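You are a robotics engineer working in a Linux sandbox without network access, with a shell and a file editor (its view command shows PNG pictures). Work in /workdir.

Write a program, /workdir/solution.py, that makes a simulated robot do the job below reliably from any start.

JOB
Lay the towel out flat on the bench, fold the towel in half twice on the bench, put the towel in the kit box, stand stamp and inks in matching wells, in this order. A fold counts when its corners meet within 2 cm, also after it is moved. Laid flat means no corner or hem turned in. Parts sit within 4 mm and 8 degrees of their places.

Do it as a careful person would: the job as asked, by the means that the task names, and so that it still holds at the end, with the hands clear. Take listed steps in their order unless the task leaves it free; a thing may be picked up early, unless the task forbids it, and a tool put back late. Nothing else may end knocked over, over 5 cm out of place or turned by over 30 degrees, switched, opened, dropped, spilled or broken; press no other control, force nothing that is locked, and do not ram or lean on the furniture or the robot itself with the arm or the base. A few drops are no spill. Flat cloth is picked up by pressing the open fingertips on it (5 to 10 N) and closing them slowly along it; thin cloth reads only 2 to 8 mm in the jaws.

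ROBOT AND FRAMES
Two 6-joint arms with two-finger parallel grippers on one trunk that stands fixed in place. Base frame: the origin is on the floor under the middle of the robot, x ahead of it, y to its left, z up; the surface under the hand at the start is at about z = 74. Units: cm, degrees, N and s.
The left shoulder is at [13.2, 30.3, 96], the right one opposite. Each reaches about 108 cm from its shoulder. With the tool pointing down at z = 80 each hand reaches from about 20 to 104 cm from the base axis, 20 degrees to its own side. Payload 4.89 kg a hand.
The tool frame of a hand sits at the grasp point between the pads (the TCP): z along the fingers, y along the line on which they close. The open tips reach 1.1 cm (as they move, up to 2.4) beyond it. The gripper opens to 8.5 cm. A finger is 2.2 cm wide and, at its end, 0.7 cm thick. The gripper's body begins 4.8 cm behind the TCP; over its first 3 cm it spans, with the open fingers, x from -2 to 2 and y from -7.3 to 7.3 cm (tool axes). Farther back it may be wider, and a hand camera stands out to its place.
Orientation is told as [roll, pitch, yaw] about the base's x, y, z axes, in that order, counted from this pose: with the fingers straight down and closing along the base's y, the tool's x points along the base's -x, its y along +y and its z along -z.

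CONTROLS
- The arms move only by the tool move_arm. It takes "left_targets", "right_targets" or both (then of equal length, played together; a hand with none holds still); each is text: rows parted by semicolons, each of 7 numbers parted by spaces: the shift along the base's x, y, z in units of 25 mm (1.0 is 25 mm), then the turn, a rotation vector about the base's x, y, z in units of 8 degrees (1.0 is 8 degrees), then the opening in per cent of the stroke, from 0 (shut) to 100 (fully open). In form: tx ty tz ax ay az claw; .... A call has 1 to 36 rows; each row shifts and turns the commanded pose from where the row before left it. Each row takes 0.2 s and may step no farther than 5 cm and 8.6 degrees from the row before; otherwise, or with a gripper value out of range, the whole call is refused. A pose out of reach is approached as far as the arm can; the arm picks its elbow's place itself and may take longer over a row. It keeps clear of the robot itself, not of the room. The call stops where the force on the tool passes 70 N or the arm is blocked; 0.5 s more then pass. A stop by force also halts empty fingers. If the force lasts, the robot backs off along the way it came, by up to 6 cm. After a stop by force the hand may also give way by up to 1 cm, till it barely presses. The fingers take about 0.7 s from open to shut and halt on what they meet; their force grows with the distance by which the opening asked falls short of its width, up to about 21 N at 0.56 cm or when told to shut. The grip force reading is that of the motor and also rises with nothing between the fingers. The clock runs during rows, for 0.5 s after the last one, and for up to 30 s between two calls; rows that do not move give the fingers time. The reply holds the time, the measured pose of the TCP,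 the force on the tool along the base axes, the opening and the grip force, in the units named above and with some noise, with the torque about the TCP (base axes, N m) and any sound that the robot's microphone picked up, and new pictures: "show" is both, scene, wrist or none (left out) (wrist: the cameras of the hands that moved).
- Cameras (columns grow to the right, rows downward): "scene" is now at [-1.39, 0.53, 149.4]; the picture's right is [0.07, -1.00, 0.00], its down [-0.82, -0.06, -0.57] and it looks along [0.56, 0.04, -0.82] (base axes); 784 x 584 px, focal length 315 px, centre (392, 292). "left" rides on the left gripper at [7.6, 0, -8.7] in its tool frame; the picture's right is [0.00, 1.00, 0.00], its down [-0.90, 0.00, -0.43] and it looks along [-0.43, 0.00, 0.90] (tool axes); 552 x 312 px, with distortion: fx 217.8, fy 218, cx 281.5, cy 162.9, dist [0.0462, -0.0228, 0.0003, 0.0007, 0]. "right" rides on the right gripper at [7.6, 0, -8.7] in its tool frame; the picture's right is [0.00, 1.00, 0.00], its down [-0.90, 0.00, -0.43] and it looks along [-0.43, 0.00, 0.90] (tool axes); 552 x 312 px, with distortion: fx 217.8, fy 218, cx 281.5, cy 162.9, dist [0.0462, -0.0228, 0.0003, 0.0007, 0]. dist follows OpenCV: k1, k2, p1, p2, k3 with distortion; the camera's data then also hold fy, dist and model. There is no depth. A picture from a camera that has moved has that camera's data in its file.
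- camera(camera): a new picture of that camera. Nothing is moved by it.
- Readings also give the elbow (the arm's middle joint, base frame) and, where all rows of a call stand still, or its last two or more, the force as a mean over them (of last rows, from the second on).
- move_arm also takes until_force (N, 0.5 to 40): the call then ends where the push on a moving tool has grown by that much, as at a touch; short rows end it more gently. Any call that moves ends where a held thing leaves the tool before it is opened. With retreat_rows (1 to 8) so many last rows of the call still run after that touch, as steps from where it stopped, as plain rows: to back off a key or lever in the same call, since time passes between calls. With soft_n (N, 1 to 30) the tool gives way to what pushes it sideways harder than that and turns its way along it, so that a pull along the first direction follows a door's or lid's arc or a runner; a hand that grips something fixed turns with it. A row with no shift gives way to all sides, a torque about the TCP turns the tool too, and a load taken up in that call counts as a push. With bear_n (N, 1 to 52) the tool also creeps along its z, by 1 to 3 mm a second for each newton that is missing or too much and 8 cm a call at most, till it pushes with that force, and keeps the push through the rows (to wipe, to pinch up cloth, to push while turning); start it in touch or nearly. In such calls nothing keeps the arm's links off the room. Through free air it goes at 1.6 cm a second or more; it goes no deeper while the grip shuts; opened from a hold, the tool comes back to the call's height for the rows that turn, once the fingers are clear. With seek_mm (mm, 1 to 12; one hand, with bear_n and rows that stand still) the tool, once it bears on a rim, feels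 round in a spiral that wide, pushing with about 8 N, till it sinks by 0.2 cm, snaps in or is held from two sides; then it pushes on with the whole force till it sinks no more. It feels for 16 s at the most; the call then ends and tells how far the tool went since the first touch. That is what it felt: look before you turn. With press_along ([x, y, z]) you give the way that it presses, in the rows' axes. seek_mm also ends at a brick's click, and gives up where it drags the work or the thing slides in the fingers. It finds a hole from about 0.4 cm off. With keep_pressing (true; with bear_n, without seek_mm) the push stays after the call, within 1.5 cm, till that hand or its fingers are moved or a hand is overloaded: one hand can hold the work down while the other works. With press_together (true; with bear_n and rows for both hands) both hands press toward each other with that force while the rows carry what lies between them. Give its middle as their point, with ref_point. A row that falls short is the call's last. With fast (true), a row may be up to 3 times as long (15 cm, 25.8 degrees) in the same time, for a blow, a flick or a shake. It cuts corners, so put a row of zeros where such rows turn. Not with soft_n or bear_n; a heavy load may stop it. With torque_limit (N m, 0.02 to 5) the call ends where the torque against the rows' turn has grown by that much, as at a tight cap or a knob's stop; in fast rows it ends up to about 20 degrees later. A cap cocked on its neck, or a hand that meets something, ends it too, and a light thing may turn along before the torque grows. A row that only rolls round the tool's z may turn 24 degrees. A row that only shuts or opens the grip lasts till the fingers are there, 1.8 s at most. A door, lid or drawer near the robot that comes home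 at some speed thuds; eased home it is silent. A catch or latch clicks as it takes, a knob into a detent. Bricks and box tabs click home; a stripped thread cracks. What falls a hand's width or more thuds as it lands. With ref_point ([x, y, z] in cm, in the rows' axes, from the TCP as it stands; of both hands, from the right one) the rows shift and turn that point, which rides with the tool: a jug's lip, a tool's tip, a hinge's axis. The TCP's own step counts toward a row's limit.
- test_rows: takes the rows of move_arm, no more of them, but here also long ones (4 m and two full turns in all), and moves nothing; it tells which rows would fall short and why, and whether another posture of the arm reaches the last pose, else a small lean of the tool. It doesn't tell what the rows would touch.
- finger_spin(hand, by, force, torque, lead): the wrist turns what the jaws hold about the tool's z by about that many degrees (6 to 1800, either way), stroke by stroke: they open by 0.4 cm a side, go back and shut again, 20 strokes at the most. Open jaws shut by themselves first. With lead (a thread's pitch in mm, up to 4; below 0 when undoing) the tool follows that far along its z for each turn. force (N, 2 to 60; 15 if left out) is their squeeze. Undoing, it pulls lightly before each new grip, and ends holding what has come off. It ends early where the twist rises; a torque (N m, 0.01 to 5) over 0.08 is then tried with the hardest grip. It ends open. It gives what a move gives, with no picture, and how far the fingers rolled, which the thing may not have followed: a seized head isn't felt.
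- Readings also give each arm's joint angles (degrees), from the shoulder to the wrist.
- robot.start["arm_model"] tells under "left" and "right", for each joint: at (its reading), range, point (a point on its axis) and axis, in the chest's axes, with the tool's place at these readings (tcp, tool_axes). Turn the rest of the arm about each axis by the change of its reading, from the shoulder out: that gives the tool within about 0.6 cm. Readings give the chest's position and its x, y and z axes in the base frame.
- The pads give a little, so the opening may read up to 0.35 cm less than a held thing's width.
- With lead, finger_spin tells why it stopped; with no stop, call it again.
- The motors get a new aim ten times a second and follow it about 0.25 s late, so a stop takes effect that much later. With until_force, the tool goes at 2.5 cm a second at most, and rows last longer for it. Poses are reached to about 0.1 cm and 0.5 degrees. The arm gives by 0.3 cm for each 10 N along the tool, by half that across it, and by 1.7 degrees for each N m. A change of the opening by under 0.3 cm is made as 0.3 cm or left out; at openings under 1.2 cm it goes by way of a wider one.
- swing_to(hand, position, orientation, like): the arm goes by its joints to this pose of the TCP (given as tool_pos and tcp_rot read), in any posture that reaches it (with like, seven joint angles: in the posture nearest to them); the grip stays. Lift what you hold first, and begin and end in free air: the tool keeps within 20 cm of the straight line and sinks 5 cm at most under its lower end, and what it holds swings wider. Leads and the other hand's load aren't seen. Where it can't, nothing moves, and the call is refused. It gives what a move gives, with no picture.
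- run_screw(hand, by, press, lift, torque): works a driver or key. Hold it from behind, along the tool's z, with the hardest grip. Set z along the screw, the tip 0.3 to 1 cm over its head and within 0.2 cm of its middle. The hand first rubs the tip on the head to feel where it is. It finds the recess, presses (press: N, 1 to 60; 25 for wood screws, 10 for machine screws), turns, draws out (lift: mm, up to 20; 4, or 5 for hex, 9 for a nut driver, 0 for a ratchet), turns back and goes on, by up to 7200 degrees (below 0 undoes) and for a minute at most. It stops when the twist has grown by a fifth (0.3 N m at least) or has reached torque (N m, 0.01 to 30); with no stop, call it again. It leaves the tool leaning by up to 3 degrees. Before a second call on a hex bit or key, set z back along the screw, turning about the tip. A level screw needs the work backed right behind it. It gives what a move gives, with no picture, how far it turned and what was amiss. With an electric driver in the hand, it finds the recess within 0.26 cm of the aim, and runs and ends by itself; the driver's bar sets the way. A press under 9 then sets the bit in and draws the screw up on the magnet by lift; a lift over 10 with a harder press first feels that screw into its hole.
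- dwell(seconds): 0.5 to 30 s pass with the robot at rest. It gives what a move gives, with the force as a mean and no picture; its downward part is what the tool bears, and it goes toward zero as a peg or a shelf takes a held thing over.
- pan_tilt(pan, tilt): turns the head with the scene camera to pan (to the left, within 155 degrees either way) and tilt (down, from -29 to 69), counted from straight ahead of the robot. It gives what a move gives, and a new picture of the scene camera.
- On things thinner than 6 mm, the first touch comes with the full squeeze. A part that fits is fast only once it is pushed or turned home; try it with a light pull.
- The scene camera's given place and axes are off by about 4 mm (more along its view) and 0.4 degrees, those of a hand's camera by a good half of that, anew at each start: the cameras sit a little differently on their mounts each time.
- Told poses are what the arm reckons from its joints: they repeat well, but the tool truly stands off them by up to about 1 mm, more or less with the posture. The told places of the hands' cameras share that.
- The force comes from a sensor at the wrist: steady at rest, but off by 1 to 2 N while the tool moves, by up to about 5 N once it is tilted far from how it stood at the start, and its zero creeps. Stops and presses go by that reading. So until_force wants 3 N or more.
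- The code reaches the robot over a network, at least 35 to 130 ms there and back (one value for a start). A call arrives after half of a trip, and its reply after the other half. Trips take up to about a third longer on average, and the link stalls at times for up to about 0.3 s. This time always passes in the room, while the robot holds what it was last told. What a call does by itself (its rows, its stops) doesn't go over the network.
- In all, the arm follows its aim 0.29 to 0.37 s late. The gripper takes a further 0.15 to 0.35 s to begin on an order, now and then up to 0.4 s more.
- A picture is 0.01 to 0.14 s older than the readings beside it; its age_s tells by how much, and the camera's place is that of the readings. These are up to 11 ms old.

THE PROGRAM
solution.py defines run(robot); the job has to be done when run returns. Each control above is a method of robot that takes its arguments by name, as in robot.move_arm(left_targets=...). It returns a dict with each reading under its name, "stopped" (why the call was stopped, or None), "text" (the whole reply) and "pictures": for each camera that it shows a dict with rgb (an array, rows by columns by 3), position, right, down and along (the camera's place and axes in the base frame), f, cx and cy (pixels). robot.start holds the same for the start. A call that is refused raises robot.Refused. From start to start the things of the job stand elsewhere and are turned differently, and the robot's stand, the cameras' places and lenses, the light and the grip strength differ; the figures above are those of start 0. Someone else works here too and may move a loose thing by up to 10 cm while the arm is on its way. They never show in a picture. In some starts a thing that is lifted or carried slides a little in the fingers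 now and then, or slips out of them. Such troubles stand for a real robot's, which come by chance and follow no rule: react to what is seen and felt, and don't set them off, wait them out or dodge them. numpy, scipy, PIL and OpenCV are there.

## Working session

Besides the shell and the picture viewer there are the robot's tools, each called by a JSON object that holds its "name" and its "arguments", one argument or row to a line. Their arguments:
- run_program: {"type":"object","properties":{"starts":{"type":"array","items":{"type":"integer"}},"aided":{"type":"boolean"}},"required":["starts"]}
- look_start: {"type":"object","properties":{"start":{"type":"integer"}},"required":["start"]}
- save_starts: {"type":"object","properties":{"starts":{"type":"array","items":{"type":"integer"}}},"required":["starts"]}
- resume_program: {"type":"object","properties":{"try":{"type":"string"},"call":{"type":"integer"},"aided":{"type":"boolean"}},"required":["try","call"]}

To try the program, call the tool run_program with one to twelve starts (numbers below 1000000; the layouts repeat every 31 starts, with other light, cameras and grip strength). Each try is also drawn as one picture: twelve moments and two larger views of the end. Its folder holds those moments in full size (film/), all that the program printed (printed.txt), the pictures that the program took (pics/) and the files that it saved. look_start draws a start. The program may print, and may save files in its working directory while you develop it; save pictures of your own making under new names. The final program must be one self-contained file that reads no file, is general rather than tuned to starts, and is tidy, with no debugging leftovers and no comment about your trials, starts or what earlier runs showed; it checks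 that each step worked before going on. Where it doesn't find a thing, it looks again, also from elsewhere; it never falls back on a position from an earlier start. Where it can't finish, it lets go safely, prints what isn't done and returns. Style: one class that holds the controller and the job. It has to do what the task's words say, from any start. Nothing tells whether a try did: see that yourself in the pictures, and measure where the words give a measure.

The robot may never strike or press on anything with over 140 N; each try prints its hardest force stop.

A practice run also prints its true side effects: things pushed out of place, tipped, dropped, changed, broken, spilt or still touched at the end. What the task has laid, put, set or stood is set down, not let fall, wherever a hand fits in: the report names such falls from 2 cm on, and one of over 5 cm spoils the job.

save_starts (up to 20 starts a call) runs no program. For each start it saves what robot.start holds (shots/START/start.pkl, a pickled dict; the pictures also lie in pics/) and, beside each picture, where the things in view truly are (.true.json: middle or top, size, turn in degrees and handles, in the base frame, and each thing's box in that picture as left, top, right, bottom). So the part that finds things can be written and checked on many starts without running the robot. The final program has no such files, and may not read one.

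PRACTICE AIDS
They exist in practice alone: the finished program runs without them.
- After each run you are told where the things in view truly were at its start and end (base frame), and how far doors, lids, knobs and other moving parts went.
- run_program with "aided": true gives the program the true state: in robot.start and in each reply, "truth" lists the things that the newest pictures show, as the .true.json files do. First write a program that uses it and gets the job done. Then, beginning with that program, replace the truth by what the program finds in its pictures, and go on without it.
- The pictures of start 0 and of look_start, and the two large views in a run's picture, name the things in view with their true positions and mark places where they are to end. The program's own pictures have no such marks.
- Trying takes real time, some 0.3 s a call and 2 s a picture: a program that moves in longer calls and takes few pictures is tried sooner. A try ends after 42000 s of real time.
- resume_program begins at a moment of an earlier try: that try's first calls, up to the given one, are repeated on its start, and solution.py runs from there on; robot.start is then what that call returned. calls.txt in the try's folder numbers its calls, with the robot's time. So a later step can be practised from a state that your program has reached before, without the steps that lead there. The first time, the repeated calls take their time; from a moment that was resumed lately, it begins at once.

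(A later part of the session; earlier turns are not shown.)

View /workdir/tmp/a.png

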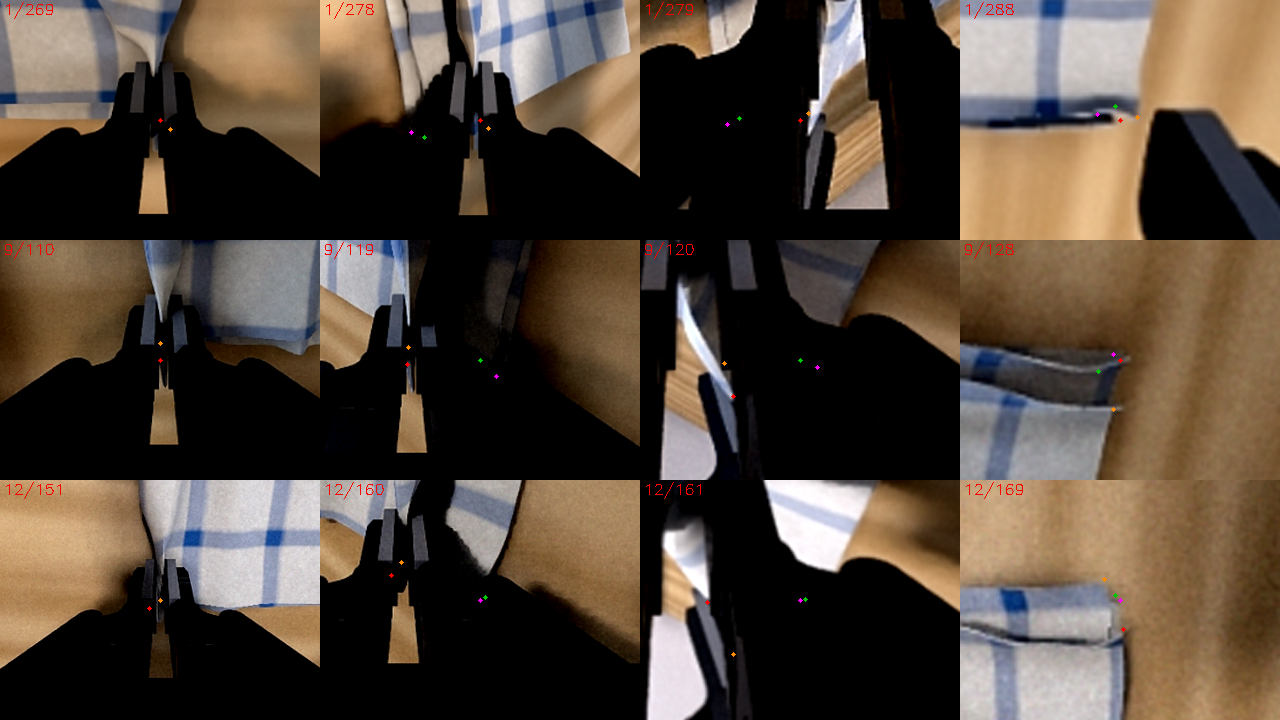

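```bash
cd /workdir; cat dev/seq.py; rm -f tmp/a.png; cat > tmp/fl.py <<'E'
import sys,glob,re
for pre in sys.argv[1:]:
  for run in sorted(glob.glob('runs/'+pre+'*'),key=lambda r:int(r.split('start')[1])):
    o=[];t=0;ph=0
    for l in open(run+'/log.txt'):
        m=re.match(r'\d+ t(\d+)',l)
        if m: t=int(m[1])
        if l.startswith('>> FLAT'): o.append('FLAT@%d'%t); ph=1
        if l.startswith(('>> ERR','>> BOXED')): ph=0; o.append('||')
        if ph: continue
        if l.startswith('>> SEEN'):
            a=int(l.split()[4]); v=re.findall(r'\[(.*?)\]',l)
            o.append(str(a)+('(%.1f)'%max(max(map(float,v[1].split())),float(l.split(']')[2].split()[0])) if a>88 else ''))
        if l.startswith('>> spread'): o.append('x' if 'FAILED' in l else 'S'+'nf'['side 1' in l])
        if l.startswith('>> trail'): o.append('T')
        if l.startswith('>> draw_out'): o.append('dx')
        if l.startswith('>> SCOOP'): o.append('i')
        if l.startswith('>> slide'): o.append('sl')
    print(run[14:],' '.join(o))
E
python3 tmp/fl.py 045
```

```text
# seq.py RUN first last : sheet of top views with the action that followed
import sys,glob,re,cv2,numpy as np
T=[]
for spec in sys.argv[1:]:
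    run,a,b=(spec.split(':')+['0','9999'])[:3] if spec.count(':')==0 else spec.split(':')
    acts={}; n=None
    for l in open(f'runs/{run}/log.txt'):
        w=l.split()
        if l.startswith('>> SEEN'): n=int(w[2]); acts[n]=[]
        elif n and l.startswith('>> pinch'):
            acts[n].append(' '.join(f'{h}{x} d{np.linalg.norm(np.array(v.split(),float)):.0f}' for h,x,v in re.findall(r'([lr]) w ([\d.]+) c\d \[([^\]]*)\]',l)))
        elif n and l.startswith('>>') and w[1] not in('GAP','BOX','w','CORN','scan','SCOOP','spread'): acts[n].append(' '.join(x for x in w[1:] if x not in('done','at') and not x.isdigit())[:36])
    for n in acts:
        if int(a)<=n<=int(b):
            im=cv2.resize(cv2.imread(f'runs/{run}/v{n:03d}.png')[20:-20],(250,222),interpolation=cv2.INTER_AREA)
            for i,s in enumerate([f'{run[9:]}/{n}']+acts[n][:4]): cv2.putText(im,s,(2,11+12*i),0,.4,(0,0,0) if i else (0,0,255))
            T.append(im)
c=7; T+=[T[0]*0]*(-len(T)%c); cv2.imwrite('tmp/a.png',np.vstack([np.hstack(T[i:i+c]) for i in range(0,len(T),c)]))
0 20 T 36 Sn 92(4.7) x 17 T 35 Sf 56 Sf 98(2.6) 98(2.3) 97(2.9) i 99(0.9) 98(1.4) i 99(0.9) 98(1.2) FLAT@410 || 28 15 T 52 Sn 87 Sn 96(1.7) Sf 98(0.9) 98(1.0) 98(1.3) i i
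1 15 T 35 Sf 68 x 68 x 68 x 68 x 68 T 47 Sf 58 Sf 93(2.4) Sf 88 Sf 97(1.3) 97(1.7) i i 100(1.4) i 100(1.2) FLAT@480 || 27 16 T 34 Sn 63 Sf 99(1.1) 98(1.8) i 99(0.8) FLAT@817 ||
3 19 T 48 Sf 55 Sf 43 Sf 39 Sf 39 Sf 49 T 34 T 28 Sf 43 Sf 92(1.8) Sf 84 Sf 86 Sf
4 18 T 36 Sn 56 Sn 35 Sn 40 Sn 42 Sn 66 Sn 73 T Sf 38 Sf 53 Sn 57 Sn 56 T 43 Sf 55 Sf 71 Sf
7 17 T 40 Sn 54 Sf 40 Sf 54 Sf 41 Sf 46 T 36 Sf 56 Sf 42 Sf 54 Sn 27 Sn 30 T 32 Sn
9 22 T 33 Sf 102(0.9) 100(1.0) i 101(1.1) FLAT@128 || 27 15 T 25 T 27 T 37 Sf 55 Sf 98(1.8) 98(1.8) 96(2.0) i i i 98(0.9) 96(1.1) i i 99(0.9) 97(1.1) i 102(1.1) 101(1.6) i 103(0.9) 101(1.3) FLAT@746 ||
12 20 T 36 Sf 68 Sf 100(0.6) 99(0.9) i 100(0.6) FLAT@212 || 33 16 T 39 Sf 87 Sf 90(3.1) Sf 84 Sf 92(2.1) Sf 76 Sf 93(2.4) Sf 100(1.9) 100(2.0) 99(2.2) i
16 14 T 41 Sn 97(2.0) Sf 99(1.3) 98(1.4) i 99(0.7) FLAT@176 || 51 13 T 29 T 33 x 16 T 31 x 32 Sn 26 Sf 67 Sf 97(1.2) 97(1.0) 97(1.0) FLAT@682 ||
17 21 T 39 x 15 T 28 T 29 Sn 55 Sf 91(1.9) Sf 90(2.1) Sf 96(2.0) 96(2.2) i i 95(1.5) Sf 87 Sf 95(2.2) T 28 Sn 51 Sf 89(1.6) Sf 97(4.7) x
22 17 T 31 Sf 48 Sf 99(1.3) 99(1.3) 99(1.4) i 100(0.7) 99(0.7) FLAT@221 || 41 16 T 34 Sf 57 Sf 95(3.4) sl 95(3.9) 95(3.5) 94(2.8) Sf 99(1.5) 97(1.7) i i 99(1.0) 98(1.2) i 99(0.8) FLAT@661 || 51 12 T
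26 19 T dx 35 Sf 60 Sf 92(1.5) Sf 97(1.4) 97(1.5) 96(1.8) i i i 99(0.9) 98(0.8) i 97(0.8) 97(0.7) FLAT@385 || 51 15 T 24 T 34 Sn 59 Sf 97(1.7) Sf 93(2.9) Sf
29 19 T 39 x 44 Sf 100(1.1) 99(2.1) i 99(1.3) i 99(1.3) i 99(1.2) Sf 100(0.8) 99(1.0) i 100(0.6) FLAT@270 || 27 18 T 38 Sf 79 T Sf 31 Sf 58 Sf 99(1.9) 97(2.3) i 99(1.6) i 99(1.5) FLAT@791 ||
```

```bash
cd /workdir; ls; ls tmp | head -80; [ -d tmp/src_045 ] || cp -r src tmp/src_045; wc -l src/*; ls runs | tail -15; ls runs/045_start3
```

```text
__pycache__
dev
pics
runs
shots
solution.py
src
start0
tmp
c.py
ch2.py
chain.py
d.py
done
e.py
e1.py
e2.py
e3.py
e4.py
f.py
f2.py
fake.py
feas.py
fk3.py
fl.py
g.py
i.py
ir.py
k.py
l
l.png
m0.png
m1.png
m2.png
m3.png
m4.png
o1
o1.txt
o2
o2.txt
p.py
ps.py
pw.py
q.py
r.png
s.py
sh13.pkl
sh15.pkl
src_016
src_029
src_031
src_035
src_038
src_039
src_040
src_043
src_044
three.py
tr.txt
two.py
two2.py
x.py
z.py
z2.py
z3.py
   139 src/00_head.py
   278 src/10_arm.py
   165 src/20_see.py
   204 src/30_survey.py
   193 src/40_towel_see.py
   385 src/50_towel_hold.py
   112 src/55_smooth.py
   210 src/60_fold.py
   190 src/70_parts.py
  1876 total
044_start4
044_start7
044_start9
045_start0
045_start1
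045_start12
045_start16
045_start17
045_start22
045_start26
045_start29
045_start3
045_start4
045_start7
045_start9
calls.txt
ctx009.pkl
ctx023.pkl
ctx053.pkl
ctx087.pkl
ctx108.pkl
ctx130.pkl
ctx160.pkl
ctx177.pkl
ctx191.pkl
ctx211.pkl
ctx235.pkl
ctx258.pkl
ctx283.pkl
film
film.png
log.txt
pics
printed.txt
solution.py
states.pkl
v011.png
v025.png
v058.png
v089.png
v112.png
v132.png
v164.png
v179.png
v193.png
v216.png
v239.png
v264.png
v287.png
```

```bash
cd /workdir; cat src/00_head.py src/10_arm.py
```

```text
"""Lay a towel flat, fold it twice, put it in the kit box, then seat the stamp and the inks.

Units are cm, degrees and N, in the base frame.  A hand's pose is six numbers: the point where
its shut fingertips meet, its yaw, and its lean (a level vector toward which the fingers point,
as long as the angle by which they leave the vertical).
"""
from itertools import combinations, permutations, product
from types import SimpleNamespace

import cv2
import numpy as np
from scipy import ndimage
from scipy.spatial.transform import Rotation

HANDS = ("left", "right")
SIDE = {"left": 1.0, "right": -1.0}
OTHER = {"left": "right", "right": "left"}
NEAR, FAR = -1, 1               # the towel's two long sides, and the ways toward them

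BENCH_Z = 74.0
STROKE = 8.5                    # widest opening of the jaws
TIP = 2.4                       # from the TCP to the shut fingertips
CAMERA_MOUNT = (-7.6, 0.0, 8.7 + TIP)   # a hand's camera, from its fingertips
FINGERTIP_HALVES = (0.9, 0.5)   # of the end face of the shut fingers
WRIST_RANGE = 168.0
MAX_LEAN = 42.0                 # at the bench; with more, the forearm comes down on things
ARM_GAP = 2.5                   # least room between the two arms
ROOM = (15.0, 135.0, -105.0, 115.0)     # x and y bounds of the bench map
WOOD = np.array([1.17, 1.0, 0.815])     # the bench's colour in a balanced picture
WOOD_WARMTH = 0.35

TOWEL_LONG, TOWEL_SHORT = 47.3, 34.4
TOWEL_AREA = TOWEL_LONG * TOWEL_SHORT
TOWEL_DIAGONAL = float(np.hypot(TOWEL_LONG, TOWEL_SHORT))
PAD_LONG, PAD_SHORT = TOWEL_LONG / 2, TOWEL_SHORT / 2      # the towel, folded twice
LAYER = 0.1                     # thickness of the cloth under a fingertip
FIRM = 0.135                    # jaws narrower than this hold cloth by its very edge
DOUBLED = 0.225                 # jaws wider than this hold more than one layer
OUTLINE_STEP = 0.2
RIM = np.array([(a, b) for a in np.linspace(-0.5, 0.5, 11) for b in np.linspace(-0.5, 0.5, 9)
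                if 0.5 in (abs(a), abs(b))])        # points round a unit square
BITES = (2.6, 3.0, 3.8, 4.8)    # how much of a corner a pinch takes in, try after try
TRAIL_WIDTHS = (7, 10, 13, 14, 14, 12, 10, 8, 6)    # room beside a trailed towel, tail to head
SWEEP = ((-2.5, -0.7), (-8.5, -8.7), (-11.5, -12.7))    # quickly, so that a free hem lands trailing
HOVER = 0.12                    # of a smoothing finger above the cloth
FOLD_RISE = ((0.38, 9.0), (0.26, 15.5), (0.40, 14.5))   # share of the way, and height
FOLD_TOP = ((0.56, 12.5),)
FOLD_FALL = ((0.68, 11.0), (0.78, 9.3), (0.93, 4.8), (0.98, 1.8), (1.0, 1.2))
FOLD_SLANT = 52.0               # between a laid corner and the way of the fold
INSET = 2.15                    # of a pinch from both edges at a corner
END_BITES = (3.2, 4.0, 4.6)
BAY_FALL = ((0.06, 1.0), (0.25, 0.84), (0.6, 0.55), (0.9, 0.15), (1.0, 0.0))    # shares of way and drop

WELL_PITCH, STAMP_PITCH = 5.4, 5.8
WELL_Z = BENCH_Z + 2.3          # top of the insert that holds the wells
RING_RADIUS = 2.47
CAP_RADIUS = 1.8
POT_HEIGHT = 4.9
STAMP_SIDE, BLOCK_HEIGHT, STAMP_HEIGHT = 3.8, 2.7, 6.3
KNOB_RADIUS = 1.28
TRAY_Z = BENCH_Z + 0.5          # floor of the tray, and of the box
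BOX_HALF, BOX_DEPTH = 14.5, 3.1
BAY_HALVES = np.array([13.8, 10.5])     # of the box's compartment for the towel
INKS = ("red", "yellow", "green", "blue")
PART_HEIGHT = {"stamp": STAMP_HEIGHT, **dict.fromkeys(INKS, POT_HEIGHT)}
GRIP_HEIGHT = {"stamp": BLOCK_HEIGHT, **dict.fromkeys(INKS, 2.4)}    # fingertips above a part's foot


class KitJob:
    """Controls the two arms and carries out the job."""

    def __init__(self, robot):
        self.robot = robot
        self.state = dict(robot.start)
        self.opening = {hand: self.state[hand + "_grip_width"] for hand in HANDS}
        self.arms = {hand: self.measure_arm(robot.start["arm_model"][hand]) for hand in HANDS}
        self.mount_error = {"left": np.zeros(3), "right": np.zeros(3), "scene": np.zeros(3)}
        self.wood_seen = {camera: [] for camera in self.mount_error}
        self.bench = None
        self.box = None
        self.parts = {}
        self.done = []
        self.site = None
        self.towel_near = None
        self.misses = []
        self.laid = []

    # ------------------------------------------------------------------ small geometry

    @staticmethod
    def changed(record, **fields):
        return SimpleNamespace(**{**vars(record), **fields})

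    @staticmethod
    def unit(vector):
        vector = np.asarray(vector, float)
        return vector / np.maximum(np.linalg.norm(vector, axis=-1, keepdims=True), 1e-9)

    @staticmethod
    def heading(vector):
        return float(np.degrees(np.arctan2(vector[1], vector[0])))

    @staticmethod
    def toward(degrees):
        return np.array([np.cos(np.radians(degrees)), np.sin(np.radians(degrees))])

    @staticmethod
    def leftward(vector):
        return np.array([-vector[1], vector[0]])

    @staticmethod
    def wrap(degrees, period=360.0):
        return (degrees + period / 2) % period - period / 2

    @staticmethod
    def gap(a, b):
        return float(np.linalg.norm(np.asarray(a)[:2] - np.asarray(b)[:2]))

    @staticmethod
    def at(point, z, yaw, lean=(0.0, 0.0)):
        return np.array([point[0], point[1], z, yaw, lean[0], lean[1]], float)

    @staticmethod
    def shifted(pose, by=(0.0, 0.0), z=None):
        pose = np.array(pose, float)
        pose[:2] += by
        if z is not None:
            pose[2] = z
        return pose

    @staticmethod
    def raised(pose, by):
        return pose + [0, 0, by, 0, 0, 0]

    def arc(self, first, last, profile):
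        """Poses between two others, each given by its share of the way and its height."""
        return [self.shifted(first + share * (last - first), z=BENCH_Z + height)
                for share, height in profile]

    # ------------------------------------------------------------------ arm model

    def measure_arm(self, model):
        """Link lengths and offsets of one arm, from the robot's own description."""
        points = np.array(model["point"]) + self.state["chest position"]
        normal = np.array(model["axis"][1])
        base, shoulder, _, elbow, wrist, _, flange = points

        def in_plane(vector):
            return np.linalg.norm(vector - normal * (vector @ normal))

        tcp = np.array(model["tcp"]) + self.state["chest position"]
        knuckle = (flange - wrist) @ model["axis"][5]
        return SimpleNamespace(
            base=base, upper=in_plane(elbow - shoulder), fore=in_plane(wrist - elbow),
            offset=(points[5] - base) @ normal, knuckle=abs(knuckle),
            hand=abs((tcp - wrist) @ model["axis"][6]) + TIP)

    @staticmethod
    def turn_of(pose):
        lean = Rotation.from_rotvec([pose[5], -pose[4], 0.0], degrees=True)
        return lean * Rotation.from_euler("z", pose[3], degrees=True)

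    def fingers_of(self, pose):
        angle = np.radians(np.hypot(pose[4], pose[5]))
        return np.append(np.sin(angle) * self.unit(pose[4:6]), -np.cos(angle))

    def pose(self, hand):
        """The hand's present pose, with its yaw counted the way that the wrist can turn."""
        turn = Rotation.from_euler("xyz", self.state[hand + "_tcp_rot"], degrees=True)
        fingers = turn.apply([0.0, 0.0, -1.0])
        lean = np.degrees(np.arccos(np.clip(-fingers[2], -1, 1))) * self.unit(fingers[:2])
        tip = np.array(self.state[hand + "_tool_pos"]) + TIP * fingers
        pose = self.at(tip, tip[2], 0.0, lean)
        pose[3] = (self.turn_of(pose).inv() * turn).as_rotvec(degrees=True)[2]
        return self.unwound(hand, pose)

    def unwound(self, hand, pose):
        joints = self.posture(hand, pose)
        about = joints.bearing + joints.twist
        return self.at(pose, pose[2], about + self.wrap(pose[3] - about), pose[4:6])

    def posture(self, hand, pose):
        """Where the arm's joints are for a pose, and how much reach it has to spare."""
        arm = self.arms[hand]
        fingers = self.fingers_of(pose)
        knuckle = pose[:3] - arm.hand * fingers
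        out = (knuckle - arm.base)[:2]
        skew = np.arcsin(np.clip(arm.offset / np.linalg.norm(out), -1, 1))
        bearing = self.heading(out) - np.degrees(skew)
        ahead = np.append(self.toward(bearing), 0.0)
        normal = np.append(self.toward(bearing + 90), 0.0)
        forward = self.unit(np.cross(fingers, normal))
        corner = knuckle - arm.knuckle * forward
        wrist = corner - arm.offset * normal
        span = np.linalg.norm(wrist - arm.base)
        cosine = (arm.upper ** 2 + span ** 2 - arm.fore ** 2) / (2 * arm.upper * span)
        rise = np.arctan2(wrist[2] - arm.base[2], (wrist - arm.base) @ ahead)
        rise += np.arccos(np.clip(cosine, -1, 1))
        elbow = arm.base + arm.upper * (np.cos(rise) * ahead + [0.0, 0.0, np.sin(rise)])
        return SimpleNamespace(bearing=bearing, spare=arm.upper + arm.fore - span, elbow=elbow,
                               wrist=wrist, corner=corner, knuckle=knuckle,
                               inboard=arm.offset * normal,
                               cramped=span < 25 or (wrist - arm.base) @ ahead < 15,
                               twist=-self.heading(self.turn_of(pose).inv().apply(forward)))

    def reachable(self, hand, pose):
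        return self.posture(hand, pose).spare >= 0.7

    def comfortable(self, hand, pose, spare=1.2):
        """Whether the arm takes a pose with room to spare, in its joints and from the wall."""
        joints = self.posture(hand, pose)
        return (joints.spare >= spare and abs(joints.twist) < WRIST_RANGE and not joints.cramped
                and not self.overhang(hand, pose))

    def overhang(self, hand, pose):
        """By how much a hand is too near the bench's far edge, where a wall may stand."""
        if self.bench is None or pose[:2] @ self.bench.back < self.bench.depth - 35:
            return 0.0
        joints = self.posture(hand, pose)
        bulges = pose[:3] + self.turn_of(pose).apply([CAMERA_MOUNT, (0, 3, 8), (0, -3, 8)])
        bulges = np.vstack([bulges, joints.knuckle, joints.corner])
        return max((bulges[:, :2] @ self.bench.back).max() + 6.0 - self.bench.depth, 0.0)

    def allowed(self, hand, pose):
        """The nearest pose that is within reach and clear of the wall."""
        pose = self.leaned(hand, pose)
        excess = self.overhang(hand, pose)
        return self.shifted(pose, -excess * self.bench.back) if excess else pose

    def leaned(self, hand, pose, way=None):
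        """The pose, leaning just as far as the arm needs (outward unless told), else drawn in."""
        if self.reachable(hand, pose):
            return pose
        outward = self.unit(pose[:2] - self.arms[hand].base[:2])
        way = outward if way is None else way
        along, most = pose[4:6] @ way, np.clip(MAX_LEAN + pose[2] - BENCH_Z - 2, MAX_LEAN, 76)
        room = max(np.sqrt(max(along ** 2 + most ** 2 - pose[4:6] @ pose[4:6], 0)) - along, 0)

        def eased(amount):
            inward, lean = -max(amount - room, 0) * outward, min(amount, room) * way
            return pose + [*inward, 0, 0, *lean]

        low, high = 0.0, room + 30
        for _ in range(9):
            middle = (low + high) / 2
            low, high = (low, middle) if self.reachable(hand, eased(middle)) else (middle, high)
        return eased(high)

    def body(self, hand, pose, opening):
        """Spheres (x, y, z, radius) that cover the arm and its hand."""
        joints, base = self.posture(hand, pose), self.arms[hand].base
        turn = self.turn_of(pose)
        camera_side, closing, back = turn.apply([[-1, 0, 0], [0, 1, 0], [0, 0, 1]])
        tip, inboard = pose[:3], joints.inboard
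        limbs = [(base + inboard, joints.elbow + inboard, 7.5),
                 (joints.elbow + inboard, joints.elbow, 7.5),
                 (joints.elbow, joints.wrist, 5.0),
                 (joints.wrist - 0.1 * inboard, joints.corner, 5.0),
                 (1.2 * joints.corner - 0.2 * joints.knuckle, joints.knuckle, 4.7),
                 (joints.knuckle + 2 * back, tip + 11 * back, 4.7),
                 (tip + 11.5 * back - 2.5 * camera_side, tip + 12 * back + 8 * camera_side, 3.0)]
        for sign in (-1, 1):
            root = tip + 8 * back + sign * (2.5 + 0.3 * opening) * closing
            limbs.append((tip + back + sign * opening / 2 * closing, root, 2.2))
        spheres = []
        for start, end, radius in limbs:
            count = int(np.linalg.norm(end - start) / (0.6 * radius)) + 2
            spheres += [[*centre, radius] for centre in np.linspace(start, end, count)]
        return np.array(spheres)

    def headroom(self, pose, opening):
        """How far a hand, apart from its fingertips, stays above the bench and what is on it."""
        half = opening / 2
        outline = [(1.1, half + 1.3, 3.0), (2.0, half + 3.0, 5.0), (2.0, 6.4 + 0.22 * half, 8.5),
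                   (4.3, 2.5, 11.0)]
        points = [(a * x, b * y, z) for x, y, z in outline for a in (-1, 1) for b in (-1, 1)]
        points += [(x, y, z) for x, z in ((-5.5, 10.0), (-9.8, 11.0)) for y in (-2.4, 2.4)]
        points = pose[:3] + self.turn_of(pose).apply(points)
        floor = np.select([self.depth_in_bay(points) > 1, self.depth_in_box(points) > -1,
                           self.clearance(points) < 1],
                          [TRAY_Z, TRAY_Z + BOX_DEPTH, TRAY_Z + STAMP_HEIGHT], BENCH_Z)
        return float((points[:, 2] - floor).min())

    def room_between(self, poses, opening=4.0):
        """The clear distance between the two arms at these poses."""
        return self.apart(*(self.body(hand, poses[hand], opening) for hand in HANDS))

    @staticmethod
    def apart(first, second):
        distance = np.linalg.norm(first[:, None, :3] - second[None, :, :3], axis=2)
        return float((distance - first[:, None, 3] - second[None, :, 3]).min())

    def cheapest(self, options, opening):
        """Of each hand's options (a pose and a cost), the best that keep the arms apart, or None."""
        for choice in sorted(product(*options.values()), key=lambda both: sum(o.cost for o in both)):
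            for hand, option in zip(options, choice):
                if not hasattr(option, "body"):
                    option.body = self.body(hand, option.pose, opening)
            if len(choice) == 1 or self.apart(choice[0].body, choice[1].body) > ARM_GAP:
                return dict(zip(options, choice))
        return None

    # ------------------------------------------------------------------ motion

    def call(self, control, **arguments):
        reply = getattr(self.robot, control)(**arguments)
        self.state.update(reply)
        return reply

    def send(self, rows, **options):
        targets = {hand + "_targets": "; ".join(" ".join(f"{value:.4f}" for value in row)
                                                for row in own) for hand, own in rows.items()}
        return self.call("move_arm", **targets, **options)

    def rows_along(self, hand, poses):
        turns = Rotation.concatenate([self.turn_of(pose) for pose in poses])
        tcp = poses[:, :3] - TIP * turns.apply([0.0, 0.0, -1.0])
        steps = (turns[1:] * turns[:-1].inv()).as_rotvec(degrees=True)
        claw = np.full(len(steps), np.clip(100 * self.opening[hand] / STROKE, 0, 100))
        return np.column_stack([np.diff(tcp, axis=0) / 2.5, steps / 8, claw])

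    def timed(self, paths, step, ease):
        """Turn waypoints into one pose a row, in step for both hands and smoothed over `ease`."""
        routes = {}
        for hand, waypoints in paths.items():
            stops = [self.pose(hand)]
            stops += [self.unwound(hand, self.allowed(hand, pose)) for pose in waypoints]
            legs = [np.linspace(a, b, 13)[1:] for a, b in zip(stops, stops[1:])]
            routes[hand] = np.array(stops[:1] + [self.allowed(hand, p) for p in np.vstack(legs)])
        effort = 1e-6
        for hand, route in routes.items():
            rows = self.rows_along(hand, route)
            effort = np.maximum(effort, np.linalg.norm(rows[:, :3], axis=1) * 2.5 / step)
            effort = np.maximum(effort, np.linalg.norm(rows[:, 3:6], axis=1))
        clock = np.concatenate([[0.0], np.cumsum(effort)])
        ticks = np.linspace(0.0, clock[-1], int(np.ceil(clock[-1])) + 1)
        ticks = np.pad(ticks, ease - 1, mode="edge")
        window = np.ones(ease) / ease
        return {hand: np.column_stack([np.convolve(np.interp(ticks, clock, column), window, "valid")
                                       for column in route.T]) for hand, route in routes.items()}

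    def move(self, paths, step=4.5, ease=2, opening=None, **options):
        """Lead each hand through its waypoints.  True if nothing stopped it and it got there."""
        if opening is not None:
            self.opening.update({hand: opening for hand in paths})
        routes = self.timed(paths, step, ease)
        for first in range(0, len(next(iter(routes.values()))) - 1, 35):
            rows = {}
            for hand, route in routes.items():
                part = route[first + 1:first + 36]
                part = part + np.outer(np.linspace(1, 0, len(part) + 1)[1:],
                                       self.pose(hand) - route[first])
                rows[hand] = self.rows_along(hand, np.vstack([self.pose(hand), part, part[-1]]))
            try:
                if self.send(rows, **options)["stopped"]:
                    return False
            except self.robot.Refused:
                return False
        return all(np.linalg.norm(self.pose(hand)[:3] - route[-1, :3]) < 1.5
                   for hand, route in routes.items())

    def play(self, paths, counts, **options):
        """Lead each hand through its waypoints in one call, with so many rows to each."""
        clock, rows = np.cumsum([0, *counts]), {}
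        for hand, path in paths.items():
            columns = [np.interp(range(clock[-1] + 1), clock, column)
                       for column in np.vstack([self.pose(hand), path]).T]
            rows[hand] = self.rows_along(hand, np.column_stack(columns))
        return self.send(rows, **options)

    def go(self, paths, **options):
        """A move that has to arrive."""
        if not self.move(paths, **options):
            raise RuntimeError(self.state["stopped"] or "a hand did not get to its place")

    def set_jaws(self, hands, opening):
        self.opening.update({hand: opening for hand in hands})
        self.send({hand: [[0, 0, 0, 0, 0, 0, 100 * opening / STROKE]] for hand in hands})

    def width(self, hand):
        return self.state[hand + "_grip_width"]

    def risen(self, hand, z):
        """The hand's pose, upright and at least this high."""
        pose = self.pose(hand)
        return self.at(pose, max(pose[2], z), pose[3])

    def travel(self, goals, over=BENCH_Z + 12, **options):
        """Take empty hands to their goals, high enough to pass over all that is on the bench."""
        def paths():
            return {hand: [self.risen(hand, over), self.shifted(goal, z=max(goal[2], over)), goal]
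                    for hand, goal in goals.items()}

        if len(goals) == 1:
            self.make_way(*paths().popitem())
        if not self.move(paths(), **options):
            if self.state["stopped"]:
                raise RuntimeError(self.state["stopped"])
            self.park(*(hand for hand in HANDS if hand not in self.holding()))
            self.go(paths(), **options)

    def make_way(self, hand, waypoints):
        """Park the idle arm if it stands in the way of the working one."""
        idle, stops = OTHER[hand], [self.pose(hand), *waypoints]
        poses = np.vstack([np.linspace(a, b, 5) for a, b in zip(stops, stops[1:])])
        room = min(self.room_between({hand: self.leaned(hand, pose), idle: self.pose(idle)}, STROKE)
                   for pose in poses)
        if room < 6 and idle not in self.holding():
            self.park(idle)

    def parked(self, hand):
        aside = 14.0 if hand == "left" else 4.0
        return self.at(self.arms[hand].base[:2] + [42.0, aside], BENCH_Z + 26, 0.0)

    def park(self, *hands):
        self.go({hand: [self.risen(hand, BENCH_Z + 14), self.parked(hand)] for hand in hands})
```

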